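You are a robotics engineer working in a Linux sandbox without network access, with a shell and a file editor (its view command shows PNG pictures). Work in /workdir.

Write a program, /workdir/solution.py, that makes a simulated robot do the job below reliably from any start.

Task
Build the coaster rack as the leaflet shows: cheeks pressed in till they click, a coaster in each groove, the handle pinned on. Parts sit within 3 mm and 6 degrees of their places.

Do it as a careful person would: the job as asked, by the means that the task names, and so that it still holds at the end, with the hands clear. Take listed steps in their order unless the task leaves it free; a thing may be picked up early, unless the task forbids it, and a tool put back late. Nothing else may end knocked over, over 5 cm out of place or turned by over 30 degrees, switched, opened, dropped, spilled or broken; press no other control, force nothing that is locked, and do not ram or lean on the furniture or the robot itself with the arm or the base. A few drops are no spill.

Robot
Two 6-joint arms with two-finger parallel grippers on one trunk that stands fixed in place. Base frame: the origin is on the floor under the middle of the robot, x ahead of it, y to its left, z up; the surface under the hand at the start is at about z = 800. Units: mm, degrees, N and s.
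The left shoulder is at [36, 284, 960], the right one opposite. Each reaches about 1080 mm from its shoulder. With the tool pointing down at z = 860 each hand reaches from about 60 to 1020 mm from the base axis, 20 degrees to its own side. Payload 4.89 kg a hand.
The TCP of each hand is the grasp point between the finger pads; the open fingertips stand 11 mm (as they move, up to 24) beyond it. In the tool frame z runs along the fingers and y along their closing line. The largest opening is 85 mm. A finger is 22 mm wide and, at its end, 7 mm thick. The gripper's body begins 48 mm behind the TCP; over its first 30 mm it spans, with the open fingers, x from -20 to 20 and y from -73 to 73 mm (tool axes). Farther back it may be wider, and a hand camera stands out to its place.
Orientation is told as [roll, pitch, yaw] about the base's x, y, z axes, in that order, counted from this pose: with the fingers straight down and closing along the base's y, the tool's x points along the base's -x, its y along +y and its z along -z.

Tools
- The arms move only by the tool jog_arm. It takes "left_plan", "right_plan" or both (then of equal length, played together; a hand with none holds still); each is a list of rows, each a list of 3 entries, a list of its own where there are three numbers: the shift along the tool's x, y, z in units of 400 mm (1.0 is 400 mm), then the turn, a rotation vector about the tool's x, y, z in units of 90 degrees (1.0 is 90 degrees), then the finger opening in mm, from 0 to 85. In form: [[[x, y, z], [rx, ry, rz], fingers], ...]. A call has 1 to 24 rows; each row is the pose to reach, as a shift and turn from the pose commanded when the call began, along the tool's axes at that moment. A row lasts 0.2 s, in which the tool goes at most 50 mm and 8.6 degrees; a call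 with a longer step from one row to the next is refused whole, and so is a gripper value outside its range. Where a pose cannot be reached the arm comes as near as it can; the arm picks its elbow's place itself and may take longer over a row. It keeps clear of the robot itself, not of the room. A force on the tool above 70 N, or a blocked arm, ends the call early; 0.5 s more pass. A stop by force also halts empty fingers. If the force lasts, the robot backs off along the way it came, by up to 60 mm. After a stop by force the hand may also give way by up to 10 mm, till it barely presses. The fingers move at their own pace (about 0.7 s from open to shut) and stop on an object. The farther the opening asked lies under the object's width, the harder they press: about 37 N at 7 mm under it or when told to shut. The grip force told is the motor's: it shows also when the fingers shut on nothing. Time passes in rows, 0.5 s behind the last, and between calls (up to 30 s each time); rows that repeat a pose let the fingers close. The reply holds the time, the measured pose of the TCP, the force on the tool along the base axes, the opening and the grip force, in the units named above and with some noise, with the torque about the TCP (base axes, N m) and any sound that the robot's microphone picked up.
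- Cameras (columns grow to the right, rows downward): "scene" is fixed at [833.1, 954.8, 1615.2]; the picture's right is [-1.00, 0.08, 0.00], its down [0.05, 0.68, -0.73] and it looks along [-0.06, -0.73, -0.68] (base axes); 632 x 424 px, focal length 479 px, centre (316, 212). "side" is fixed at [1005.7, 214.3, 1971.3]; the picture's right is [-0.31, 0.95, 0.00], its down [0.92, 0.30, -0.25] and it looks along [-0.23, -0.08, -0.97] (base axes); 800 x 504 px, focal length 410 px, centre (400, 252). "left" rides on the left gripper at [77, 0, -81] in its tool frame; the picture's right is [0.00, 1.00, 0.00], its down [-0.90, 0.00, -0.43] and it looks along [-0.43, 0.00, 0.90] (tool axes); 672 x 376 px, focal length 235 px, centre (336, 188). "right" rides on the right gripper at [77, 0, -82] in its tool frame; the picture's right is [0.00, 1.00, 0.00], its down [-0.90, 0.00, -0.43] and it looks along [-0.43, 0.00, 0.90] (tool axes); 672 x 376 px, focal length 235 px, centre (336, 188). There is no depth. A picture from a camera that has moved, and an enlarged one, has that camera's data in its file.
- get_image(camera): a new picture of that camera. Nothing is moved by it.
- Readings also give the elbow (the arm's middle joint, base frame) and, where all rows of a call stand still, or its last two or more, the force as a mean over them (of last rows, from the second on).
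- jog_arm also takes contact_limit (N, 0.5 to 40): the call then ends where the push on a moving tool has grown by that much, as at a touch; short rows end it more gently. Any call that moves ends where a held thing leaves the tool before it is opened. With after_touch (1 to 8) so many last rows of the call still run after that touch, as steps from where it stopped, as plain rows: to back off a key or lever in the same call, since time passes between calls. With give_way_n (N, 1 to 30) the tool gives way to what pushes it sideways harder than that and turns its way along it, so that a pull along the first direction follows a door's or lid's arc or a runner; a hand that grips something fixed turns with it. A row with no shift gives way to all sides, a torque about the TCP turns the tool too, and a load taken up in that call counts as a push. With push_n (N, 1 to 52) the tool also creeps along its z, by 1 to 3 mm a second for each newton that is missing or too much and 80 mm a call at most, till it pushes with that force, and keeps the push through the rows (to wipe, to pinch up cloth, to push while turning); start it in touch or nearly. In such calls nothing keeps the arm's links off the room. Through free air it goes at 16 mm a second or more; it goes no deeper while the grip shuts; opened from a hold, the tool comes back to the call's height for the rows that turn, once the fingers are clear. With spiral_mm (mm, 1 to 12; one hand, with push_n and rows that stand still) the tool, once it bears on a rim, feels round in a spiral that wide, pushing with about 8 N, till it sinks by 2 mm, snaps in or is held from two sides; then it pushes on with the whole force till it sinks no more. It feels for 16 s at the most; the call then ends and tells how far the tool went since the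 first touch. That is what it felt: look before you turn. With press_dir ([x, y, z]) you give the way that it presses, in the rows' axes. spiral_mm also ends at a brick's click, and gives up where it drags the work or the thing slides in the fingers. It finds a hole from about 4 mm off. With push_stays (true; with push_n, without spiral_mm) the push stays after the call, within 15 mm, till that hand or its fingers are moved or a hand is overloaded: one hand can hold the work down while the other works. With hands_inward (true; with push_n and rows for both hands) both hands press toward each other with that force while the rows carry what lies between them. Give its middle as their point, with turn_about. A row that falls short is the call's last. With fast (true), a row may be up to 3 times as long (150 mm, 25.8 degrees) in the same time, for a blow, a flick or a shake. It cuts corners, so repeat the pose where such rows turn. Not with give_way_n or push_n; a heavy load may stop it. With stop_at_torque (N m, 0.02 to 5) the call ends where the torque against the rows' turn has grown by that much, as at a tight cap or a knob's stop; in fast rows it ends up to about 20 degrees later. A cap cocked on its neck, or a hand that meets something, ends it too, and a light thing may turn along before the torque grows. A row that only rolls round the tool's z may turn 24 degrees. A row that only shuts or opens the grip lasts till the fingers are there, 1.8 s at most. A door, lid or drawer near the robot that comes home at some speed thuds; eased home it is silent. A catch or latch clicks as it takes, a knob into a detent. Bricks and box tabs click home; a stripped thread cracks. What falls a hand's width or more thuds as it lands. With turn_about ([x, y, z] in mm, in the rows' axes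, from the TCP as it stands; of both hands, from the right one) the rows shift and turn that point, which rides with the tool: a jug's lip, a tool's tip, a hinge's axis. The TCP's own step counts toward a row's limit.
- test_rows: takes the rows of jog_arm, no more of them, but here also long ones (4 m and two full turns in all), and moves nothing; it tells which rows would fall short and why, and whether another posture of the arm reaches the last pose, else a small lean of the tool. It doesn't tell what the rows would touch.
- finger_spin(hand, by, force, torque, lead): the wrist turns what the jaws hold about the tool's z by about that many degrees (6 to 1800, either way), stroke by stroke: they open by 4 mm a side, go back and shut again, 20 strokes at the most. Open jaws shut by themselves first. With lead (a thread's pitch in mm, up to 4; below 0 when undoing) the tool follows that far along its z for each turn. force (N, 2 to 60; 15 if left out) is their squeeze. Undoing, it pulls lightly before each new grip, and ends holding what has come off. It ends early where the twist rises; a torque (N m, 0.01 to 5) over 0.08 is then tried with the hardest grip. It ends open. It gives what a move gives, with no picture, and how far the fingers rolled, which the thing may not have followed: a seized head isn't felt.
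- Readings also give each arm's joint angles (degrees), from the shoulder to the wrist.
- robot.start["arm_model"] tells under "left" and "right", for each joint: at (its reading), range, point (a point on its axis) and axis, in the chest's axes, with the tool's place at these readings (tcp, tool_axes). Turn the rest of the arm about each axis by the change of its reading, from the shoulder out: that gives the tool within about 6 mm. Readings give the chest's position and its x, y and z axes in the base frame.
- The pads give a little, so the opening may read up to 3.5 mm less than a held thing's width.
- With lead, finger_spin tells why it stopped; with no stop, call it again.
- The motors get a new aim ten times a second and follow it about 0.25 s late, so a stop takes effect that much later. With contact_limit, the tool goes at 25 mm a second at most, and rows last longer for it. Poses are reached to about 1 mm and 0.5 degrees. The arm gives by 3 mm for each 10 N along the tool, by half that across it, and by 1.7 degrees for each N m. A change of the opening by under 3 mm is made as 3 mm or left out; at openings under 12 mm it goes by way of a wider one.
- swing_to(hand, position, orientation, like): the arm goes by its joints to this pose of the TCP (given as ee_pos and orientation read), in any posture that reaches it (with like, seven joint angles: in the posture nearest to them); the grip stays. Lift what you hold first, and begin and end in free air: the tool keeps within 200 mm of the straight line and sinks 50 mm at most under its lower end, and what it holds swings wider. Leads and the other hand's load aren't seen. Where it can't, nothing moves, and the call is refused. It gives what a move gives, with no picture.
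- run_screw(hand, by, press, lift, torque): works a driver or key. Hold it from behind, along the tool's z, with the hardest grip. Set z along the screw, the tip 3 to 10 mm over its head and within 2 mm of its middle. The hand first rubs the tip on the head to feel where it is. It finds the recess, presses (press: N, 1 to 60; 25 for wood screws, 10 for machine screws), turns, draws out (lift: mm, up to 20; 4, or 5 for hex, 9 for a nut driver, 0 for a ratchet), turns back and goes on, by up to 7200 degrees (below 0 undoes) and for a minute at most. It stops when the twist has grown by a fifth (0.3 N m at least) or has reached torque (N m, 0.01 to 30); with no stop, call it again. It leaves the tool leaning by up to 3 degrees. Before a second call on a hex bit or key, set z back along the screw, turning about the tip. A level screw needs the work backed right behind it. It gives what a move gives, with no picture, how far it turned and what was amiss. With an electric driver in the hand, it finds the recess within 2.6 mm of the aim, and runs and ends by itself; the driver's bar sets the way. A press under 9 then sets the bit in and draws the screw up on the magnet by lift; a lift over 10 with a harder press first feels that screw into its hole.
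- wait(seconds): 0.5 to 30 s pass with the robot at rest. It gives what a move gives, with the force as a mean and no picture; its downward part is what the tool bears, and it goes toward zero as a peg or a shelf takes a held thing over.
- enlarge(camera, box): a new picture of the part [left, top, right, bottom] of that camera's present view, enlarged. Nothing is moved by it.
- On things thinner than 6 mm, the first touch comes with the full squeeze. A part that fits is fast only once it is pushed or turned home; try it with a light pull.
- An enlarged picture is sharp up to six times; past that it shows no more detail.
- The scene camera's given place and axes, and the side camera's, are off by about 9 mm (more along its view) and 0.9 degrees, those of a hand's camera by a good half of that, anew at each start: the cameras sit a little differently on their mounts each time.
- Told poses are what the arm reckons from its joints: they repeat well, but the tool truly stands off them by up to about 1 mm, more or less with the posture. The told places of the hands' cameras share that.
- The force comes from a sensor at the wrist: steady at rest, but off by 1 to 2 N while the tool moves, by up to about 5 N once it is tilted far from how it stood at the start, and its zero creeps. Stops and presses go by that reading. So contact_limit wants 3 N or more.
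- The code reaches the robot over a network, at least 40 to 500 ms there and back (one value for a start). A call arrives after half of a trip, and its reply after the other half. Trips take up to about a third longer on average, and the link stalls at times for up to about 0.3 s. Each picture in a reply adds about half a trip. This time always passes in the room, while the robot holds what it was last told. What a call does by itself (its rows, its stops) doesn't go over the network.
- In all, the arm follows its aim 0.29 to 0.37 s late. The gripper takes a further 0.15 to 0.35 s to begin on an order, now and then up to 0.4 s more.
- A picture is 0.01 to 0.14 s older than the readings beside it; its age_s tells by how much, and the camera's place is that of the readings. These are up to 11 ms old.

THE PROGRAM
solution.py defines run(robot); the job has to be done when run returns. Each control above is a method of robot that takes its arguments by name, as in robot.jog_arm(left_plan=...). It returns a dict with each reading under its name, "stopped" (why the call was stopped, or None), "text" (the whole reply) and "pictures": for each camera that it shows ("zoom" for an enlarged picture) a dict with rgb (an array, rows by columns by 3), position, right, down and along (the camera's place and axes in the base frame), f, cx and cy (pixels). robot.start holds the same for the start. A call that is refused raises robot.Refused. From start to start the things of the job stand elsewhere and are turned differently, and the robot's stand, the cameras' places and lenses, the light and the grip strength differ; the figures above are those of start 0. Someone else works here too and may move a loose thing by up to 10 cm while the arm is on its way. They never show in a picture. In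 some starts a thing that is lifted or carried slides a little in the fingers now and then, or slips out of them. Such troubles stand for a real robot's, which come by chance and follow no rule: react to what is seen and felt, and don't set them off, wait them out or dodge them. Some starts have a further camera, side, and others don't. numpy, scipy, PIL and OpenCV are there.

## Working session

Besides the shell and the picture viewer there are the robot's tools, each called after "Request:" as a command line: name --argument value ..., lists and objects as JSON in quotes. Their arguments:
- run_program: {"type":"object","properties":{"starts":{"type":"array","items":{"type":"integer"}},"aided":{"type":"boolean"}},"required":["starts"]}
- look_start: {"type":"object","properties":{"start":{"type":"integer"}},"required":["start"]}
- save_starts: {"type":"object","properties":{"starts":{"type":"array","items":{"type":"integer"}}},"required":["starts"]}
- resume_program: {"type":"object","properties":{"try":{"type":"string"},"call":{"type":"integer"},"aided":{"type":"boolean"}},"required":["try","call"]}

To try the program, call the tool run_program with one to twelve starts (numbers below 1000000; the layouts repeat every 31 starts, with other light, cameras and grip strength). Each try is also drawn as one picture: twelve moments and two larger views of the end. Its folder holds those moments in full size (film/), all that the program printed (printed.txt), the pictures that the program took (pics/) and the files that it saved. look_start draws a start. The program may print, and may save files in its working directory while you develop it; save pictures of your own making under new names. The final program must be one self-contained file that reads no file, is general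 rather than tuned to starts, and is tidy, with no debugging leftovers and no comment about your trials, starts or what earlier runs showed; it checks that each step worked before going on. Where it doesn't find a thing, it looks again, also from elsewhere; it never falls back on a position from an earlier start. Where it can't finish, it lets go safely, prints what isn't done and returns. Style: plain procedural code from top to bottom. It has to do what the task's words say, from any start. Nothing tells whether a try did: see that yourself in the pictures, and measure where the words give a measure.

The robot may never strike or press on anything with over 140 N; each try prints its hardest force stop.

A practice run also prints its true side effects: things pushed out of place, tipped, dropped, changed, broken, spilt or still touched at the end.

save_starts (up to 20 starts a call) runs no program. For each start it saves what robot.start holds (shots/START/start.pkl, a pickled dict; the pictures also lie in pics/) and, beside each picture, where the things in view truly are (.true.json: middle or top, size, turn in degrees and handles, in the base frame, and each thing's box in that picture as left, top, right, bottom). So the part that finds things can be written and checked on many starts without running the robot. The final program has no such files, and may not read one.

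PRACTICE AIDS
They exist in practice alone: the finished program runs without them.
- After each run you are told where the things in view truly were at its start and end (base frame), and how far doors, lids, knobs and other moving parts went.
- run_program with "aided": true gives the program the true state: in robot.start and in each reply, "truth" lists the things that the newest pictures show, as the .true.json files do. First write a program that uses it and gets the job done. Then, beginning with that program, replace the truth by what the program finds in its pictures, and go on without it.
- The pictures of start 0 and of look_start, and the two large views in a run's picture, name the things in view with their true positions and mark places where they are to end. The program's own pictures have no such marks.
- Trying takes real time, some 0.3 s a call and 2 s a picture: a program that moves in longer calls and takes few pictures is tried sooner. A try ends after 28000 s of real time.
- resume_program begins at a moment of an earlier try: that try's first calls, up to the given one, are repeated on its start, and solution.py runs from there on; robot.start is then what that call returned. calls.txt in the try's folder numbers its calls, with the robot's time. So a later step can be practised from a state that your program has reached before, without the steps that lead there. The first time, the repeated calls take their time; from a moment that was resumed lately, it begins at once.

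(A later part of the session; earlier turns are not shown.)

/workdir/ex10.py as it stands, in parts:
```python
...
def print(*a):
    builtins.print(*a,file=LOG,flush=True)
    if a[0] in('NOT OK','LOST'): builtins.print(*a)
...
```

```bash
cd /workdir; cat src/g_room.py src/h_look.py
```

```text
# ---------------------------------------------------------------- room to move

# To be kept clear of: the leaflet's stand at one end of the board, and the tray, press and post behind it.
SURROUNDINGS = np.array(
    [box(-620, -319, y, 440, 0, 1.73 * (y + 125)) for y in range(-123, 30, 3)]
    + [box(-319, -53, 159, 440, 0, 46), box(-620, 700, 295, 440, 0, 220), box(135, 200, 146, 440, 0, 9),
       box(168, 199, 149, 440, 0, 40), box(260, 360, 156, 440, 0, 8), box(238, 376, 166, 440, 0, 48),
       box(140, 250, 186, 440, 0, 215), box(135, 700, 200, 440, 0, 220), box(374, 700, 165, 440, 0, 250),
       box(422, 700, 115, 440, 0, 700), box(438, 700, 78, 440, 0, 700)])
MAP_CORNER, MAP_SIZE = np.array([-620, -440]), np.array([1320, 880])
BALL = 52 * np.array([place(frame(yaw=yaw, pitch=pitch), -UP) for yaw in range(0, 360, 45) for pitch in (15, 50, 90)])


def other_boxes(job, part=None, step=0):
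    """The boxes of the foot and of all parts but this one, as they stand now or will stand at a later step."""
    boxes = [FOOT_HOME @ FOOT.boxes]
    for other in job.parts:
        pose = other.pose
        if other.step < step and not other.done and other.kind is not PIN_KIND:
            pose = other.goals[0]
        if other is not part and pose is not None:
            boxes.append(pose @ other.kind.shape.boxes)
    return np.concatenate(boxes)


def make_room(*boxes):
    """Height maps of the workplace with these boxes, in millimetre cells, widened by several margins."""
    heights = np.zeros(MAP_SIZE[::-1], np.float32)
    for corners in sorted((place(cube, CORNERS) for cube in np.concatenate([SURROUNDINGS, FIXTURES, *boxes])),
                          key=lambda corners: corners[:, 2].max()):
        outline = cv2.convexHull(np.round(corners[:, :2] - MAP_CORNER).astype(np.int32))
        cv2.fillConvexPoly(heights, outline, corners[:, 2].max())
    room = {}
    for margin in (-2, 0, 1, 3, 6, 12):
        disc = cv2.getStructuringElement(cv2.MORPH_ELLIPSE, (2 * abs(margin) + 1,) * 2)
        room[margin] = cv2.erode(heights, disc) if margin < 0 else cv2.dilate(heights, disc)
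    return room


def heights_at(heights, points):
    cells = np.clip(np.round(points[..., :2] - MAP_CORNER).astype(int), 0, MAP_SIZE - 1)
    return heights[cells[..., 1], cells[..., 0]]


def sunk(heights, points):
    """By how much the points would have to rise to be above the heights."""
    return (heights_at(heights, points) - points[..., 2]).max(-1)


def crowding(room, points):
    """What it costs to have the points there: nothing in the open, without limit where they touch."""
    cost = 0
    for margin, tighter in ((12, .7), (6, 2), (3, 5), (1, np.inf)):
        if sunk(room[margin], points) < -1.5:
            break
        cost = tighter
    return cost


def arm_cloud(job, joints):
    """Points under the forearm and the wrist."""
    tool, points, _ = arm_chain(job, joints)
    spine = [*points[3:6], place(tool, [0, 0, -242]), place(tool, [0, 0, -190])]
    centres = np.concatenate([np.linspace(a, b, int(norm(b - a) / 30) + 2) for a, b in zip(spine, spine[1:])])
    return (centres[:, None] + BALL).reshape(-1, 3)


def reachable(job, room, tool, rise=50, leeway=0):
    """Whether the arm has room and reach for this pose and for one above it."""
    for pose in (tool, shifted(tool, UP * rise)):
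        joints = solve_joints(job, pose, leeway)
        if joints is None or sunk(room[6], arm_cloud(job, joints)) > leeway:
            return False
    return True


def travel(job, pose, opening=None):
    """Takes the empty hand up, over whatever is in its way and down to the pose."""
    room, start = make_room(other_boxes(job)), job.aim[job.side]
    hand = hand_cloud(job.opening[job.side], opening or job.opening[job.side])
    for margin in (12, 3):
        height = 200 if gap(start, pose)[0] > 40 else 0
        while height < 450:
            first, last = (raised(job, end, height) if end[2, 3] < height else end for end in (start, pose))
            way = swing(job, first, last)
            if way is None:
                break
            lack = max(sunk(room[margin], np.concatenate([place(tool, hand), arm_cloud(job, joints)]))
                       for tool, joints in zip(*way))
            if lack < -12:
                if start[2, 3] < height and not jog(job, [first], hold=0):
                    return False
                return jog(job, way[0] + [pose], opening, free=True)
            height = max(height, min(start[2, 3], pose[2, 3])) + lack + 18
    return False


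def seats(kind, pose, loosely):
    """The poses that count as this one with the part's top up; loosely, also those askew to it.

    Each comes with how the part would still be turned against it in the shut fingers, and with a cost.
    """
    free = kind.askew[0][0]
    for twin in (pose @ turn for turn in kind.twins):
        roll = np.degrees(np.arcsin(np.clip(twin[2, 1], -1, 1)))
        if twin[2, 2] > .6:
            for give, yaw in itertools.product(*kind.askew) if loosely else [(free, 0)]:
                ease = np.clip(roll, -give, give)
                if give == free or abs(roll) > give - 4:
                    askew = inv(frame(roll=np.clip(ease, -free, free) - ease, yaw=yaw))
                    yield twin @ frame(roll=-ease, yaw=yaw), askew, (abs(ease) + abs(yaw)) / 8 + abs(roll - ease) / 20


def bite(kind, grip):
    """How far the pads reach down the part's two sides, at the least."""
    points = place(grip, kind.cloud)
    points = points[abs(points[:, 0]) < 11]
    points = points[points[:, 2] < finger_reach(kind.width) + 4]
    if not len(points):
        return 0
    sides = [points[side * points[:, 1] > (side * points[:, 1]).max() - .7, 2].min() for side in (-1, 1)]
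    return finger_reach(kind.width) - max(sides)


def plan_hold(job, kind, pose, room, goals=(), dearest=np.inf, like=None):
    """The best way to take a part that lies at the pose, such that it can be let go at one of the goals; or None.

    Without goals the part is only to be moved aside, and the fingers may sit askew on it.
    With like, they are to close the same way as those of that pose.
    """
    options, ends, holds = [], {}, [hold for hold in kind.holds if hold.cost < dearest]
    for (seat, askew, seat_cost), (number, hold) in itertools.product(seats(kind, pose, not goals), enumerate(holds)):
        tool = seat @ hold.pose
        if like is not None and tool[:3, 1] @ like[:3, 1] < .9:
            continue
        cost = hold.cost + seat_cost + crowding(room, place(tool, hand_cloud(hold.opening, kind.width)))
        if cost == np.inf:
            continue
        if not goals:
            options.append((cost + hold.jut / 2, tool, hold, askew, None))
        for which, goal in enumerate(goals):
            if (number, which) not in ends:
                ends[number, which] = crowding(room, place(goal @ hold.pose, hand_cloud(kind.width + 4)))
            distance, angle = gap(seat, goal)
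            options.append((cost + ends[number, which] + distance / 600 + angle / 150, tool, hold, askew, goal))
    for cost, tool, hold, askew, goal in sorted(options, key=lambda option: option[0]):
        grip = inv(hold.pose) if goals else inv(tool) @ pose
        if (cost < np.inf and bite(kind, inv(hold.pose) @ askew) >= kind.bite
                and reachable(job, room, tool, 50 if goals else 22)
                and (not goals or suits(job, kind, room, goal, grip))):
            return SimpleNamespace(cost=cost, tool=tool, opening=hold.opening, grip=grip, goal=goal)
    return None


def led_up(kind, goal):
    """Where a part waits before it goes home."""
    return goal @ frame(*-kind.way * kind.lead)


def suits(job, kind, room, goal, grip, leeway=0):
    """Whether a part that is held so can be brought to the goal and let go there."""
    tool = goal @ inv(grip)
    return (sunk(room[0], place(tool, hand_cloud(kind.width + 4))) < 0 and reachable(job, room, tool, 50, leeway)
            and reachable(job, room, led_up(kind, goal) @ inv(grip), 15, leeway))


def resting(kind, ground, pose, leans=None):
    """The pose that a part at this place and heading comes to rest in."""
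    poses = [frame(*pose[:2, 3], 0, heading_of(pose), *lean) for lean in itertools.product(*leans or kind.leans)]
    poses = [shifted(pose, UP * sunk(ground, place(pose, kind.cloud))) for pose in poses]
    return min(poses, key=lambda pose: place(pose, kind.cloud.mean(0))[2])


# ---------------------------------------------------------------- looking for things

# Two sets of places to look at, each of which covers the free stretch of the bench.
ROUNDS = (((-170, -10), (40, -10), (180, -10), (320, -10)),
          ((300, 70), (110, 80), (-120, 70), (-60, -90), (240, -90)))


def corners_of(kind, pose):
    return np.concatenate([place(pose @ cube, CORNERS) for cube in kind.shape.boxes])


def snap(job, points=None, margin=0):
    """A picture from the working hand; with points, enlarged on them and a margin (mm) round them."""
    if points is None:
        reply = job.robot.get_image(camera=job.side)
    else:
        seen = place(inv(measured(job) @ job.mount @ job.lens), (points[:, None] + margin * CORNERS).reshape(-1, 3))
        spots, size = pixels(job.wide, seen), np.array(job.wide.rgb.shape[1::-1])
        low, high = np.clip(spots.min(0), 0, size), np.clip(spots.max(0), 0, size)
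        half = size / 2 * np.clip(((high - low) / size).max(), 1 / 5, 1)
        middle = np.clip((low + high) / 2, half, size - half)
        reply = job.robot.enlarge(camera=job.side, box=[int(edge) for edge in (*middle - half, *middle + half)])
    listen(job, reply)
    view = make_view(reply['pictures'][job.side if points is None else 'zoom'])
    view.hand = view.camera @ inv(job.mount) @ hand_boxes(job.reading[job.side + '_gripper_width'])
    job.reading = dict(job.reading, truth=reply.get('truth'), t=reply.get('t', job.reading['t']))  #DEV
    keep(job, view)  #DEV
    return view


def go_over(job, target, distance, heading=90, leans=(0, -10, -20, -30, 12)):
    """Takes the hand's camera to where it sees the target from about this far, clear of the fingers."""
    room = make_room(other_boxes(job))
    for lean in leans:
        pose = frame(*target, heading, lean) @ DOWN @ frame(.122 * distance - 77, 0, 81 - .993 * distance)
        if not crowding(room, place(pose, hand_cloud(85))) and reachable(job, room, pose, 0) and travel(job, pose):
            return True
    return False


def move_origin(job, pose):
    """From now on, poses count from this place and heading."""
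    pose = frame(*pose[:3, 3], heading_of(pose))
    job.origin = job.origin @ pose
    job.aim = {side: inv(pose) @ aim for side, aim in job.aim.items()}


def kit_guesses(job, cameras):
    """Where the kit may be, in the base frame, by new pictures of these cameras; the likeliest first."""
    guesses = []
    for camera in cameras:
        view = make_view(job.robot.get_image(camera=camera)['pictures'][camera])
        guesses += sweep(job, [view], KIT_MARKS, inv(job.origin) @ frame(550, 100, BENCH_HEIGHT), (550, 800), 8,
                         range(-180, 180, 5), count=2, apart=120)
    note(job, 'guesses', [(untwist(job.origin @ pose)[[0, 1, 5]].round(), round(score, 2)) for pose, score in guesses])  #DEV
    return [job.origin @ pose for pose, score in sorted(guesses, key=lambda guess: -guess[1]) if score > .15]


def find_kit(job):
    """Puts the origin on the kit's board, as a look from above it shows it."""
    fixed = [camera for camera in ('scene', 'side') if camera in job.robot.start['pictures']]
    for cameras in (fixed, [job.side] + fixed):
        for guess in kit_guesses(job, cameras):
            move_origin(job, inv(job.origin) @ guess)
            if go_over(job, (20, -30, 10), 420):
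                (pose, score), = sweep(job, [snap(job)], KIT_MARKS, np.eye(4), (180, 180), 3, range(-18, 19, 2))
                note(job, 'kit', untwist(pose), score)  #DEV
                if score > .5:
                    return move_origin(job, pose)
    raise Stuck('the kit was not found')


def survey(job, places):
    return [snap(job) for x, y in places if go_over(job, (x, y, 10), 350)]


def calibrate(job):
    """Fixes the board's place and the camera's seat on the hand from views all round the kit; returns those views."""
    views = survey(job, ROUNDS[0])
    for heading, leans, distance in ((180, (-25, -12), 300), (90, (0, -10, 10), 290), (0, (-25, -12), 300)):
        if go_over(job, (0, -28, 29), distance, heading, leans):
            views += [snap(job), snap(job, place(FOOT_HOME @ FOOT.boxes[0], CORNERS), 30)]
    shifts = (0, 0), (5, 0), (-5, 0), (10, 6), (-10, -6), (-10, 6), (10, -6), (18, 0), (-18, 0)
    starts, sightings = [frame(*shift) for shift in shifts], []
    for view in views:
        pose, support = best_fit(job, [view], KIT, starts, [12, 12, 12, .7, .7, 2], (14, 8, 6, 4, 3, 2, 1.5, 1),
                                 FIXTURES, FOOT_HOME, enough=.8)
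        note(job, 'sighting', untwist(pose), support)  #DEV
        if support > .6:
            points = edge_points(job, view, KIT, pose, FIXTURES)[0]
            points = points[::len(points) // 40 + 1]
            sightings.append((view, points, pixels(view, place(inv(eye(job, view)) @ pose, points))))
    play, lens_play = np.array([12, 12, 8, .03, .03, 2]), np.array([5, 5, 5, .7, .7, .7])

    def misses(change):
        board, lens = twist(change[:6] * play), twist(change[6:] * lens_play)
        return np.concatenate([(pixels(view, place(inv(eye(job, view) @ lens) @ board, points)) - spots).ravel()
                               * 250 / view.f for view, points, spots in sightings] + [change])

    change = least_squares(misses, np.zeros(12), loss='soft_l1').x
    job.lens = job.lens @ twist(change[6:] * lens_play)
    pose, support = fit(job, views, KIT, twist(change[:6] * play), play, (2, 1.5, 1, 1), FIXTURES, lens_play=lens_play)
    move_origin(job, pose)
    note(job, 'calibrated', untwist(pose), support, untwist(job.lens), len(views))  #DEV
    if support < .5:
        raise Stuck('the kit does not look as the leaflet shows it')
    return views


def colour_places(job, part, views, centre, half):
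    """Places round centre where the views show something of the part's colour and outline."""
    if not views:
        return []
    found = sweep(job, views, part.kind.marks, centre, half, 2, range(0, 360, 6), other_boxes(job, part), count=2)
    note(job, 'colours', part.kind.name, [(untwist(pose)[[0, 1, 5]].round(), round(score, 2)) for pose, score in found])  #DEV
    return [pose for pose, score in found if score > .25]


def spot(job, part, views):
    """Rough poses of the part anywhere on the free stretch of the bench."""
    ground = make_room(other_boxes(job, part))[0]
    return [resting(part.kind, ground, pose) for pose in colour_places(job, part, views, frame(40, 5), (356, 146))]


def look_closely(job, part):
    """Measures the part's pose from two sides, if it is at or near where it is thought to be."""
    kind, views, blockers = part.kind, [], np.concatenate([FIXTURES, other_boxes(job, part)])
    top = place(part.pose, kind.cloud[::7]) + UP * 2
    middle = top.mean(0) * [1, 1, 0] + UP * max(10, top[:, 2].mean() - 30)
    shifts = [np.array([x, y, 0]) for y in (-20, -70, 30) for x in (50, -50, 0, 100, -100)]
    shifts.sort(key=lambda shift: round(5 * hidden(top, middle + shift + UP * 290, blockers[len(FIXTURES):]).mean()))
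    taken = []
    for shift in shifts:
        if len(views) < 2 and all(norm(shift - other) > 85 for other in taken) and go_over(job, middle + shift, 290):
            taken.append(shift)
            views.append(snap(job, corners_of(kind, part.pose), 28))
    if len(views) < 2:
        return False
    room, starts = make_room(other_boxes(job, part)), [part.pose]
    for near in colour_places(job, part, views, frame(*part.pose[:2, 3]), (40, 40))[:1]:
        for x, y in ((0, 0), (0, 3), (0, -3), (4, 0), (-4, 0)):
            starts += [resting(kind, room[0], near @ frame(x, y))]
        for pitch, roll in itertools.product(kind.leans[0][::3], kind.leans[1][::2]):
            starts += [resting(kind, room[0], near, ([pitch], [roll]))]
    pose, support = best_fit(job, views, kind.shape, starts, [6, 6, 6, 12, 8, 8], (4, 3, 2, 1.5, 1, .7), blockers,
                             enough=.85)
    note(job, 'closely', kind.name, told(job, part, pose), round(support, 2))  #DEV
    if support > .5:
        under = sunk(room[-2], place(pose, kind.cloud))
        part.pose, part.sure = shifted(pose, UP * under) if 1 < under < 6 and not kind.stands else pose, True
    return part.sure


def locate(job, part):
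    """Finds a part whose pose is in doubt: where it was, else anywhere on the bench, from two sets of viewpoints."""
    if part.pose is not None and look_closely(job, part):
        return
    for places in ROUNDS:
        part.pose = None
        for part.pose in spot(job, part, survey(job, places)):
            if look_closely(job, part):
                return
    part.pose = None
    raise Stuck(f'a {part.kind.name} was not found')
```

```bash
cd /workdir; cat src/i_carry.py src/j_build.py
```

```text
# ---------------------------------------------------------------- carrying

LANE, CLEARANCE = 4, 10


def lane_heights(heights, points, xs, ys):
    """For each place of the grid, the least height at which the points, set there, are over the heights."""
    points = points[np.argsort(points[:, 2])]
    cells, lowest = np.unique(2 * np.round(points[:, :2] / 2).astype(int), axis=0, return_index=True)
    need = np.full((len(ys), len(xs)), -np.inf, np.float32)
    for (i, j), z in zip(cells + np.round([xs[0], ys[0]]).astype(int) - MAP_CORNER, points[lowest, 2].tolist()):
        np.maximum(need, heights[j::LANE, i::LANE][:len(ys), :len(xs)] - z, out=need)
    return need


def cheapest_ways(need, toll, source):
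    """The cost of the way from the source to each place of the grid, and the place before it on that way."""
    index = np.arange(need.size).reshape(need.shape)
    pairs = ((index[:, :-1], index[:, 1:]), (index[:-1], index[1:]),
             (index[:-1, :-1], index[1:, 1:]), (index[:-1, 1:], index[1:, :-1]))
    a, b = (np.concatenate([pair[end].ravel() for pair in pairs]) for end in (0, 1))
    length = LANE * np.hypot(*np.subtract(np.divmod(a, need.shape[1]), np.divmod(b, need.shape[1])))
    cost = length * (toll.flat[a] + toll.flat[b]) / 2 + 2 * abs(need.flat[a] - need.flat[b])
    return dijkstra(coo_matrix((cost, (a, b)), (need.size,) * 2), False, source, True)


def berths(job):
    """Boxes that keep the hand well off the fitted parts: a mere brush slides a coaster along its groove."""
    wide = {'cheek': box(-6, 6, -34, 34, -61, 39), 'coaster': box(-6, 6, -58, 58, -47.5, 47.5),
            'handle': box(-95, 95, -28, 28, -6, 6)}
    return np.reshape([part.goal @ wide[part.kind.name] for part in job.parts if part.done and part.kind.name in wide],
                      (-1, 4, 4))


def low_way(job, part, target):
    """Poses that take the held part to the target along the lowest lanes, so that it has not far to fall."""
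    kind, start, room = part.kind, job.aim[job.side] @ job.grip, make_room(other_boxes(job, part), berths(job))
    tools = swing(job, job.aim[job.side], target @ inv(job.grip))
    if tools is None:
        return None
    turns = [shifted(pose, -pose[:3, 3]) for pose in [start] + [tool @ job.grip for tool in tools[0]]]
    if gap(turns[0], turns[-1])[1] < 10:
        turns = [turns[0], turns[-1]]
    angle = sum(gap(a, b)[1] for a, b in zip(turns, turns[1:]))
    body = np.concatenate([kind.cloud, place(inv(job.grip), hand_cloud(kind.width))])
    xs = np.arange(-330 + target[0, 3] % LANE - 2, 400, LANE)
    ys = np.arange(-152 + target[1, 3] % LANE, 152, LANE)
    x, y = np.meshgrid(xs, ys)
    stages = []
    for group in (turns[:1], turns, turns[-1:]):
        points = np.concatenate([place(turn, body) for turn in group])
        need, wide = (lane_heights(room[margin], points, xs, ys) for margin in (3, 12))
        over = need + CLEARANCE + job.headroom
        wrists = [place(turn @ inv(job.grip), [0, 0, -242]) - shoulder(job) for turn in group]
        spans = np.array([norm(np.dstack([x, y, over]) + wrist, axis=2) for wrist in wrists])
        brink = sum(np.maximum(0, excess) for excess in (-85 - y, 5 * (-112 - y), y - 110, x - 350, spans.max(0) - 875))
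        beyond = np.maximum(0, np.maximum(330 - spans.min(0), spans.max(0) - 905))
        stages.append((over, 1 + (need + wide + 2 * points[:, 2].min()) / 20 + brink / 6 + 5 * beyond))
    (first, first_toll), (turning, turning_toll), (last, last_toll) = stages
    ends = [np.hypot(x - pose[0, 3], y - pose[1, 3]).argmin() for pose in (start, target)]
    (there, before), (back, after) = cheapest_ways(first, first_toll, ends[0]), cheapest_ways(last, last_toll, ends[1])
    pivot = np.argmin(there + back + (angle * turning_toll + 4 * turning - 2 * first - 2 * last).ravel())
    out, home = [pivot], [pivot]
    while out[0] != ends[0]:
        out.insert(0, before[out[0]])
    while home[-1] != ends[1]:
        home.append(after[home[-1]])
    cells = out + [pivot] * len(turns) + home
    heights = maximum_filter1d(np.r_[first.flat[out], turning.flat[[pivot] * len(turns)], last.flat[home]], 7)
    attitudes = turns[:1] * len(out) + turns + turns[-1:] * len(home)
    way = [shifted(turn, (x.flat[cell], y.flat[cell], z)) for turn, cell, z in zip(attitudes, cells, heights)]
    return [lifted(start, heights[0])] + way[2:-2] + [lifted(target, heights[-1]), target]


def strain(job):
    """The torque on the tool and the fingers' opening, each in units of what shows a snag."""
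    return np.r_[np.divide(job.reading[job.side + '_wrist_torque'], .12), job.reading[job.side + '_gripper_width'] / .9]


def carry(job, part, target):
    """Takes the held part to the target in short stretches, and backs off from anything it snags on."""
    way = low_way(job, part, target)
    if way is None:
        return False
    note(job, 'way', part.kind.name, [pose[:3, 3].round().astype(int).tolist() for pose in way[::14] + way[-1:]])  #DEV
    tools, low = [way[0] @ inv(job.grip)], -part.kind.cloud[:, 2].min() + 60
    if not jog(job, tools, step=8, hold=0):
        measure_grip(job, part)
        return False
    for pose in way[1:]:
        tools += between(tools[-1], pose @ inv(job.grip), 6)
    for high, group in itertools.groupby(tools[1:], key=lambda tool: (tool @ job.grip)[2, 3] > low):
        group, count = list(group), 20 if high else part.kind.stretch
        for first in range(0, len(group), count):
            start, before, stretch = job.aim[job.side], strain(job), group[first:first + count]
            ended = jog(job, stretch, hold=0) if high else jog(job, stretch, hold=0, contact_limit=4.5)
            if not ended or (norm(strain(job) - before) > 1 and has_shifted(job, part)):
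                note(job, 'SNAG', ended, strain(job) - before, (job.aim['left'] @ job.grip)[:3, 3])  #DEV
                if holding(job, part):
                    jog(job, between(job.aim[job.side], start, 4)[:4], step=6)
                if job.held and not ended and not has_shifted(job, part):
                    job.headroom = (job.headroom + 12) % 36
                return False
    return True


def has_shifted(job, part):
    """Whether a look shows the part to have slid in the fingers, or out of them."""
    grip = job.grip
    return measure_grip(job, part) is None or job.grip is not grip


def holding(job, part):
    return job.reading[job.side + '_gripper_width'] > part.kind.width - 5


def measure_grip(job, part, also=np.zeros((0, 3))):
    """Looks how the part sits in the fingers. Returns the picture and that pose, or None if the part is gone."""
    kind, tool = part.kind, measured(job)
    pose, pads = tool @ job.grip, tool @ frame(z=finger_reach(kind.width) - 6)
    if not holding(job, part):
        part.pose, job.held = resting(kind, make_room(other_boxes(job, part))[0], pose), None
        note(job, 'LOST', kind.name, told(job, part, pose))  #DEV
        return None
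    view, blockers = snap(job, np.concatenate([corners_of(kind, pose), also]), 8), other_boxes(job, part)
    if hidden(place(pose, kind.cloud[::9]), eye(job, view)[:3, 3], blockers).mean() > .25:
        return view, job.grip
    likely = [pose] + [square for square in [squared(pose, pads)] if gap(square, pose)[1] > 3]
    starts = [pads @ frame(0, y, z, pitch=pitch) @ inv(pads) @ start
              for z in (0, 2.5) for y in (0, 1.5, -1.5) for pitch in (0, 1, -1) for start in likely]
    seen, support = best_fit(job, [view], kind.shape, starts, [1.2, 1.5, 1.2, .8, 1, .4], (2, 1.2, .8, .6),
                             blockers, pads, enough=.87)
    note(job, 'grip', kind.name, untwist(inv(pads) @ seen @ inv(pose) @ pads), round(support, 2), told(job, part, seen))  #DEV
    if support < .75:
        starts = [shifted(pads @ frame(x, pitch=pitch) @ inv(pads) @ start, -UP * drop)
                  for x in (0, -4, 4) for drop in np.arange(-4, bite(kind, job.grip), 4) for start in likely
                  for pitch in (0, -2, 2, -4, 4, -6.5, 6.5, -9, 9, -12, 12, -16, 16, -21, 21, -27, 27)]
        slid, better = best_fit(job, [view], kind.shape, starts, [4, 1, 4, 2, 3, .4], (2.5, 2, 1.5, 1, .7),
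                                blockers, pads, enough=.85)
        note(job, 'slid?', untwist(inv(pads) @ slid @ inv(pose) @ pads), round(better, 2), told(job, part, slid))  #DEV
        if better > support + .11:
            seen, support = slid, better
    if support < .6:
        return view, job.grip
    distance, angle = gap(seen, pose)
    if distance > 3.2 or angle > 2.2:
        job.grip = inv(tool) @ seen
    if support > .8 and len(likely) == 1:
        between_pads = inv(pads) @ seen
        normal = between_pads[:3, abs(between_pads[1, :3]).argmax()]
        job.skew += (normal @ between_pads[:3, 3] / normal[1] - job.skew) / 2
    return view, inv(tool) @ seen


def squared(pose, pads):
    """The pose turned about the pads till a face of the part lies flat on them."""
    axes = (inv(pads) @ pose)[:3, :3]
    normal = axes[:, abs(axes[1]).argmax()]
    turn = np.cross(normal * np.sign(normal[1]), [0, 1, 0])
    return pads @ twist([0, 0, 0, *np.degrees(turn / np.sinc(np.arcsin(norm(turn)) / np.pi))]) @ inv(pads) @ pose


def let_go(job, part):
    """Opens the fingers a little and lifts them off the part."""
    part.pose, part.sure, job.held = measured(job) @ job.grip, False, None
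    set_fingers(job, max(part.kind.width, job.reading[job.side + '_gripper_width']) + 4.5)
    start = job.aim[job.side]
    jog(job, [shifted(start, UP * 25), raised(job, start, start[2, 3] + 55)], step=15, free=True)


def steady_spots(kind):
    """All places (x, y, z, heading) on the bench, the board and its fixtures that would bear the part."""
    (length, width), spots = kind.footprint, []
    under = np.array([(x, y, 0) for x in range(-length, length + 1, 2) for y in np.linspace(-width, width, 9)])
    corners = [np.all(under[:, :2] * signs >= kind.base, axis=1) for signs in itertools.product((1, -1), repeat=2)]
    middles, bare = np.array(list(itertools.product(range(-270, 351, 10), range(-80, 121, 5), [0]))), make_room()[0]
    for yaw in range(0, 360, 90):
        heights = heights_at(bare, middles[:, None] + place(frame(yaw=yaw), under))
        tops = heights.max(1)
        steady = np.all([heights[:, corner].max(1) == tops for corner in corners], axis=0) & (tops <= kind.perch)
        spots += [(x, y, top, yaw) for (x, y, _), top in zip(middles[steady], tops[steady])]
    return spots


def free_spot(job, part, here, grip):
    """A place near here for the part, held so, and how to take it from there at its turn; or None.

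    lift is how far over that place the part is to be let go, as the fingertips stand out below it.
    """
    kind = part.kind
    now, later = make_room(other_boxes(job, part)), make_room(other_boxes(job, part, part.step))
    ground = {margin: np.maximum(now[margin], later[margin]) for margin in now}
    rest, hand = resting(kind, 0 * now[0], np.eye(4)), hand_cloud(kind.width + 8)
    heading = heading_of(here)
    spots = sorted((np.hypot(x - here[0, 3], y - here[1, 3]) / 60 + np.hypot(x, y + 28) / 200
                    + abs((yaw - heading + 180) % 360 - 180) / 45, x, y, z, yaw) for x, y, z, yaw in steady_spots(kind))
    best, limit = None, np.inf
    for cost, *spot in itertools.takewhile(lambda spot: spot[0] < limit, spots):
        pose = frame(*spot) @ rest
        cost += crowding(ground, place(pose, kind.cloud[::5] + UP * 2))
        if cost >= limit:
            continue
        lift = max(0, sunk(now[1], place(pose @ inv(grip), hand)))
        tool = shifted(pose @ inv(grip), UP * (lift + 3))
        cost += lift / 3 + crowding(now, place(tool, hand))
        if cost < limit and lift <= kind.fall and reachable(job, now, tool):
            plan = plan_hold(job, kind, pose, later, free_goals(job, part), kind.plain, tool if kind.stands else None)
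            if plan and (best is None or cost + plan.cost < best.cost):
                best = SimpleNamespace(cost=cost + plan.cost, pose=pose, plan=plan, lift=lift)
                limit = cost + min(2, plan.cost - 3)
    note(job, 'spot', kind.name, best and (round(best.cost, 1), untwist(best.pose), round(best.lift, 1)))  #DEV
    return best


def put_aside(job, part):
    """Sets the held part down on a free spot, else where it was. One that stands on edge is taken anew at once."""
    spot = free_spot(job, part, job.aim[job.side] @ job.grip, job.grip)
    if spot is None:
        spot = SimpleNamespace(pose=part.pose, plan=None, lift=0)
    if not carry(job, part, shifted(spot.pose, UP * (spot.lift + CLEARANCE))):
        return
    set_down(job, CLEARANCE + 6)
    if spot.plan is None or not part.kind.stands:
        let_go(job, part)
        part.pose = spot.pose
        return
    pose = shifted(measured(job) @ job.grip, UP * (spot.pose - measured(job) @ job.grip)[2, 3])
    set_fingers(job, part.kind.width + 7)
    jog(job, [pose @ inv(spot.pose) @ spot.plan.tool @ frame(y=-job.skew)], step=4, contact_limit=5)
    set_fingers(job, 0)
    job.grip, part.pose, part.goal = inv(measured(job)) @ pose, pose, spot.plan.goal
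    jog(job, [shifted(job.aim[job.side], UP * CLEARANCE)], step=5)
    measure_grip(job, part)


def set_down(job, depth):
    """Lowers the held part till it bears on something."""
    if not jog(job, [shifted(job.aim[job.side], -UP * depth)], step=2.5, hold=0, contact_limit=4):
        jog(job, [shifted(job.aim[job.side], UP * .8)])


def free_goals(job, part):
    """The part's goals at which no other part sits yet."""
    return [goal for goal in part.goals if not any(other.done and gap(other.pose, goal)[0] < 10 for other in job.parts)]


# ---------------------------------------------------------------- building

def take(job, part, plan):
    """Grips the part as planned, after a last look from just above it; tells whether it is held."""
    kind, part.sure = part.kind, False
    hover = raised(job, plan.tool @ frame(z=-25), plan.tool[2, 3] + 54)
    if not travel(job, hover, plan.opening):
        note(job, 'NO TRAVEL')  #DEV
        return False
    view = snap(job, corners_of(kind, part.pose), 10)
    blockers = np.concatenate([FIXTURES, other_boxes(job, part)])
    pose, support = fit(job, [view], kind.shape, part.pose, [1.5, 1.5, .6, .7, .7, 1.5], (3, 2, 1.5, 1, .7), blockers)
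    note(job, 'hover', kind.name, untwist(inv(part.pose) @ pose), round(support, 2), told(job, part, pose))  #DEV
    if support < .6:
        return False
    tool, part.pose = pose @ inv(part.pose) @ plan.tool @ frame(y=-job.skew), pose
    if jog(job, [tool @ frame(z=-25), tool @ frame(z=-8)], step=5, hold=0, contact_limit=6):
        jog(job, [tool], step=2.5, contact_limit=5)
    short = gap(measured(job), tool)[0]
    if short < max(2, bite(kind, plan.grip) / 3) and -4 < set_fingers(job, 0) - kind.width < 8:
        job.held, job.grip = part, inv(measured(job)) @ tool @ frame(y=job.skew) @ plan.grip
< truncated lines 270-316 >
....kind.way
    for feeler, sides in zip(FEELERS, itertools.cycle(((1, -1), (-1, -1), (1, 1), (-1, 1)))):
        looked = measure_grip(job, part, part.goal[None, :3, 3])
        if looked is None or not well_held(job, part):
            return False
        view, grip = looked
        goal = sight_rack(job, view, part.goal, measured(job) @ grip @ kind.shape.boxes)
        goal = goal @ frame(*feeler @ kind.sideways)
        tool, job.aim[job.side] = goal @ inv(grip), measured(job)
        if kind is CHEEK_KIND:
            lined = corner_in(job, goal, grip, sides)
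        elif lined := jog(job, [shifted(tool, way * (6 - kind.lead))], step=4, contact_limit=6):
            job.aim[job.side] = measured(job)
            jog(job, [shifted(tool, way * (7 - kind.lead))], hold=0)
        if lined:
            jog(job, [shifted(tool, way * 5)], step=2.2, hold=0, contact_limit=5)
        short = (tool - measured(job))[:3, 3] @ way
        note(job, 'fed', kind.name, feeler, 'short', round(short, 1), untwist(inv(tool) @ measured(job)), job.reading['left_wrist_force'])  #DEV
        if not holding(job, part) or short < 5:
            return True
        jog(job, [shifted(tool, -way * kind.lead)], step=6)
    part.goal = None
    return False


def well_held(job, part):
    """Whether the part sits deep enough in the fingers, and so that the hand has room at its goal."""
    grip = frame(y=-job.grip[1, 3]) @ job.grip
    return (part.goal is not None and bite(part.kind, grip) >= part.kind.bite
            and suits(job, part.kind, make_room(other_boxes(job, part)), part.goal, grip, 3))


def press(job):
    """Pushes straight down, harder each time, till a catch clicks.

    The push stays on: a hand that eased off while it still gripped could lever the catch open again.
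    """
    before = job.catches
    for depth in (9, 3, 3):
        if job.catches <= before:
            jog(job, [shifted(job.aim[job.side], -UP * depth)], step=1)
            note(job, 'pressed', depth, job.reading['left_wrist_force'], job.reading['left_wrist_torque'])  #DEV


def secure_cheeks(job):
    """Presses on the fitted cheeks with the shut fingers as long as one of them is not clicked in."""
    cheeks = [part for part in job.parts if part.kind is CHEEK_KIND and part.done]
    for part in cheeks[::-1] * 2:
        top = frame(*place(part.pose, UP * (72 + finger_reach(0))), 90) @ DOWN
        if job.catches < len(cheeks) and travel(job, shifted(top, UP * 25), 0):
            jog(job, [shifted(top, -UP * 6)], step=3, hold=0, contact_limit=5)
            press(job)
            jog(job, [shifted(top, UP * 40)], free=True)
    if job.catches < len(cheeks):
        raise Stuck('a cheek is not clicked in')


def check_placed(job, part):
    """Measures a part at its goal against the rack; returns how well the picture bears that out."""
    kind, view = part.kind, snap(job, corners_of(part.kind, part.goal), 25)
    goal = sight_rack(job, view, part.goal, part.goal @ kind.shape.boxes)
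    if kind is COASTER_KIND:
        starts = [goal @ frame(y=along) for along in (0, 4, -4, 8, -8, 12, -12)]
    else:
        starts = [goal @ frame(*-kind.way * short) for short in (0, 3, 6)]
    pose, support = best_fit(job, [view], kind.shape, [goal] if job.held else starts, [2, 2, .4, .5, .7, .7],
                             (2.5, 2, 1.5, 1, .7), np.concatenate([FIXTURES, other_boxes(job, part)]), enough=.8)
    part.pose, part.sure = part.goal @ inv(goal) @ pose, support > .74
    note(job, 'placed', part.kind.name, untwist(inv(goal) @ pose), round(support, 2), told(job, part, part.pose))  #DEV
    return support


def slide_along(job, shift):
    """Lifts the held coaster a little and shifts it along its groove."""
    start = job.aim[job.side]
    jog(job, [shifted(start, (0, 0, 2)), shifted(start, (0, shift, 2)), shifted(start, (0, shift, .5))], step=2)


def centre_held(job, part):
    """Slides the held coaster along its groove till it stands about in the middle."""
    for _ in range(2):
        if (measured(job) @ job.grip - part.goal)[2, 3] > 2.8 or check_placed(job, part) < .62:
            return
        miss = (part.goal - part.pose)[1, 3]
        if abs(miss) < 1:
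            return
        slide_along(job, miss)


def centre_standing(job, part):
    """Measures a fitted coaster from three sides; if it stands off the middle, takes it and slides it there."""
    for within in (1.5, 1.8, 2.1, 2.4, np.inf):
        sightings = [untwist(inv(part.goal) @ part.pose) for aslant in ((45, 60, 40), (-45, 30, 40), (45, 0, 40))
                     if go_over(job, part.goal[:3, 3] + aslant, 210) and check_placed(job, part) > .62]
        if len(sightings) < 2:
            part.sure = False
            return
        across, along, up, *_ = off = np.median(sightings, axis=0)
        part.pose, part.sure = part.goal @ twist(off), True
        note(job, 'standing', np.array(sightings)[:, 1], told(job, part, part.pose))  #DEV
        if abs(along) < within or np.hypot(across, up) > 3:
            return
        plan = plan_hold(job, part.kind, part.pose, make_room(other_boxes(job, part)), [part.goal])
        note(job, 'slide', along, plan and (plan.cost, untwist(inv(plan.grip)), plan.opening))  #DEV
        if plan and take(job, part, plan):
            slide_along(job, -along)
            let_go(job, part)


def goal_reached(job, part, within):
    """The free goal that the part sits at, or None."""
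    for goal, twin in itertools.product(free_goals(job, part), part.kind.twins):
        distance, angle = gap(part.pose @ twin, goal)
        if distance < within and angle < 2 * within:
            return goal
    return None


def move_aside(job, part, dearest):
    """Sets a loose part on a free spot, if there is one from where it costs less than that to take it."""
    for _ in range(12):
        if job.held:
            put_aside(job, part)
            if not job.held:
                return
            continue
        if not part.sure:
            locate(job, part)
        plan = plan_hold(job, part.kind, part.pose, make_room(other_boxes(job, part)))
        if plan is None and nudge(job, part):
            continue
        spot = plan and free_spot(job, part, plan.tool @ plan.grip, plan.grip)
        if spot is None or spot.plan.cost > dearest:
            return
        note(job, 'loose plan', part.kind.name, plan.cost, untwist(inv(plan.grip)), plan.opening)  #DEV
        take(job, part, plan)
    if job.held:
        raise Stuck(f'a {part.kind.name} could not be moved aside')


def plan_nudge(job, part, room):
    """Where to set the shut fingers beside a part that is hemmed in, and the shift that frees it; or None."""
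    kind, body, hand, leans = part.kind, place(part.pose, part.kind.cloud), hand_cloud(0), (0, 15, -15)
    for length, turn in itertools.product((26, 50, 85, 130, 190), range(0, 360, 90)):
        lane = frame(*part.pose[:2, 3], 0, heading_of(part.pose) + turn)
        path = np.linspace(0, length, length // 2)[:, None] * lane[:3, 0]
        end = shifted(part.pose, path[-1])
        if (np.diff([sunk(room[-2], body + shift) for shift in path]).max() > 2.5
                or not (-300 < end[0, 3] < 365 and -110 < end[1, 3] < 135)
                or not plan_hold(job, kind, resting(kind, room[-2], end), room)):
            continue
        face, options = place(inv(lane), body), []
        face = face[abs(face[:, 1]) < 16]
        top = face[face[:, 0] < face[:, 0].min() + 6, 2].max()
        for y, depth, yaw, pitch, roll in itertools.product((0, 4, -4, 8, -8), (9, 6, 3.5), (0, 180), leans, leans):
            tool = frame(0, y, top - depth, 0, pitch, roll) @ frame(z=finger_reach(0), yaw=yaw) @ DOWN
            tips = place(tool, hand)
            tool = lane @ frame(face[:, 0].min() - tips[tips[:, 2] < top + 2, 0].max() - 4) @ tool
            cost = crowding(room, (place(tool, hand) + path[::3, None]).reshape(-1, 3))
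            options.append((cost + abs(y) / 4 + (9 - depth) / 2 + (abs(pitch) + abs(roll)) / 10, tool))
        for cost, tool in sorted(options, key=lambda option: option[0]):
            if cost < np.inf and all(reachable(job, room, shifted(tool, shift), 30) for shift in path[[0, -1]]):
                return tool, path[-1]
    return None


def nudge(job, part):
    """Pushes a lying part that the fingers cannot get round to where they can; tells whether there was a way to."""
    plan = None if part.kind.stands else plan_nudge(job, part, make_room(other_boxes(job, part)))
    note(job, 'nudge plan', plan and (untwist(plan[0]), plan[1]))  #DEV
    if plan is None or not travel(job, shifted(plan[0], UP * 30), 0):
        return False
    (tool, shift), part.sure = plan, False
    if jog(job, [tool], step=4, contact_limit=5):
        jog(job, [shifted(tool, shift * (1 + 4 / norm(shift)))], step=4, contact_limit=6)
        part.pose = shifted(part.pose, (measured(job) - tool)[:3, 3])
    note(job, 'nudged', (measured(job) - tool)[:3, 3], job.reading['left_wrist_force'])  #DEV
    clear = shifted(job.aim[job.side], -2 * shift / norm(shift))
    jog(job, [clear, shifted(clear, UP * 30)], step=10, free=True)
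    return True


def clear_the_way(job):
    """Moves aside the loose parts that lie in the way of others, or that would be hard to take at their turn."""
    for part in job.parts:
        if not part.kind.stands and part.pose is not None:
            now, later = make_room(other_boxes(job, part)), make_room(other_boxes(job, part, part.step))
            plans = plan_hold(job, part.kind, part.pose, now), plan_hold(job, part.kind, part.pose, later, part.goals)
            cost_now, cost_later = (plan.cost if plan else 99 for plan in plans)
            note(job, 'hemmed?', part.kind.name, round(cost_now, 1), round(cost_later, 1), sunk(later[3], place(part.pose, part.kind.cloud)))  #DEV
            if sunk(later[3], place(part.pose, part.kind.cloud)) > 60:
                move_aside(job, part, np.inf)
            elif cost_later > max(cost_now + 4, 11):
                move_aside(job, part, cost_later - 4)
            part.sure = False


def look_over(job, kind):
    """Measures the fitted parts of a kind once more from above, and puts right those that are off."""
    barred = kind is COASTER_KIND and any(part.done and part.kind is HANDLE_KIND for part in job.parts)
    for part in [part for part in job.parts if part.kind is kind]:
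        part.done = False
        if kind is COASTER_KIND:
            centre_standing(job, part)
        elif go_over(job, part.goal[:3, 3] + (0, 30, 0), 210):
            check_placed(job, part)
        if not barred:
            fit_part(job, part)
        elif part.sure and goal_reached(job, part, 3) is None:
            raise Stuck('a coaster has shifted under the handle')
        part.done = True


def in_hole(job, part):
    """Whether the held part is a pin that is in its hole already, and so must not be lifted."""
    miss = (inv(part.goal) @ measured(job) @ job.grip)[:3, 3]
    return part.kind is PIN_KIND and abs(miss[0]) < 30 and norm(miss[1:]) < 4


def fit_part(job, part):
    """Brings one part home and makes sure that it sits there."""
    kind, within, job.headroom = part.kind, 2.3, 0
    for _ in range(30):
        if job.held and not well_held(job, part):
            put_aside(job, part)
        elif job.held:
            if (in_hole(job, part) or carry(job, part, led_up(kind, part.goal))) and insert(job, part):
                if kind is CHEEK_KIND:
                    press(job)
                if kind is COASTER_KIND:
                    centre_held(job, part)
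                let_go(job, part)
                if kind is CHEEK_KIND and job.catches > part.step:
                    part.pose, part.done = part.goal, True
                    return
                check_placed(job, part)
        elif not part.sure:
            locate(job, part)
        elif (goal := goal_reached(job, part, within)) is None:
            room = make_room(other_boxes(job, part))
            plan = plan_hold(job, kind, part.pose, room, free_goals(job, part)) or plan_hold(job, kind, part.pose, room)
            note(job, 'plan', kind.name, plan and (round(plan.cost, 1), untwist(inv(plan.grip)), plan.opening, plan.goal is not None and plan.goal[0, 3]))  #DEV
            if plan:
                part.goal = plan.goal
                take(job, part, plan)
            elif within < 3:
                within, part.sure = 3, False
            elif not nudge(job, part):
                raise Stuck(f'a {kind.name} lies where the fingers cannot get at it')
        else:
            part.goal, part.done = goal, True
            return
    raise Stuck(f'a {kind.name} would not go home')


BENCH_HEIGHT = 800


def begin(robot):
    """All that the program knows and keeps track of."""
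    start = robot.start
    job = SimpleNamespace(
        robot=robot, reading=start, side='left', parts=make_parts(),
        arm=start['arm_model']['left'], chest=frame(*start['chest position']), opening={'left': 85, 'right': 85},
        origin=np.eye(4),  # the frame that poses count from
        wide=make_view(start['pictures']['left']),
        lens=np.eye(4),  # how the hand's camera truly sits on its mount
        held=None, grip=None,  # the part in the fingers, and its pose in the tool's frame
        catches=0,  # how many cheeks are clicked in, by what has been heard
        skew=0,  # how far the middle between the pads lies off the TCP
        headroom=0)  # how much higher than planned to carry, after a snag
    job.chest[:3, :3] = np.transpose(start['chest axes'])
    job.aim = {side: measured(job, side) for side in job.opening}
    job.mount = inv(job.aim['left']) @ job.wide.camera
    return job


def run(robot):
    job = begin(robot)
    try:
        jog(job, [lifted(job.aim['right'], 1180), frame(160, -230, 1180) @ DOWN], side='right')
        jog(job, [lifted(job.aim['left'], 1130)], free=True)
        find_kit(job)
        views = calibrate(job)
        for part in job.parts:
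            if part.pose is None:
                part.pose = next(iter(spot(job, part, views)), None)
        for part in job.parts:
            if part.pose is not None and not part.sure:
                look_closely(job, part)
        for part in job.parts:
            if part.step in (0, 2):
                clear_the_way(job)
            if part.kind is HANDLE_KIND:
                look_over(job, COASTER_KIND)
            fit_part(job, part)
            secure_cheeks(job)
        look_over(job, COASTER_KIND)
        look_over(job, PIN_KIND)
        secure_cheeks(job)
    except (Stuck, robot.Refused) as trouble:
        print(f'Stopped: {trouble}. Not fitted:', ', '.join(part.kind.name for part in job.parts if not part.done))
        if job.held:
            set_down(job, 180)
            let_go(job, job.held)
    finally:  #DEV
        verdict(job)  #DEV
        dump(job)  #DEV
    jog(job, [lifted(job.aim['left'], 230)])
```

```bash
cd /workdir; python3 - <<'E'
from PIL import Image, ImageDraw
names=['204','217','222','225','228','236','244','246','257','259','261','263']
ims=[]
import glob
for n in names:
    f=glob.glob(f'runs/048_start1268/pics/{n}_*.png')[0]
    im=Image.open(f).convert('RGB'); print(n,im.size)
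    im=im.resize((560,313)); ImageDraw.Draw(im).text((4,4),n,fill=(255,0,0)); ims.append(im)
M=Image.new('RGB',(560*3,313*4))
for i,im in enumerate(ims): M.paste(im,(560*(i%3),313*(i//3)))
M.save('/tmp/m1268.png')
E
```

```text
204 (672, 376)
217 (672, 376)
222 (672, 376)
225 (672, 376)
228 (672, 376)
236 (672, 376)
244 (672, 376)
246 (672, 376)
257 (672, 376)
259 (672, 376)
261 (672, 376)
263 (672, 376)
```

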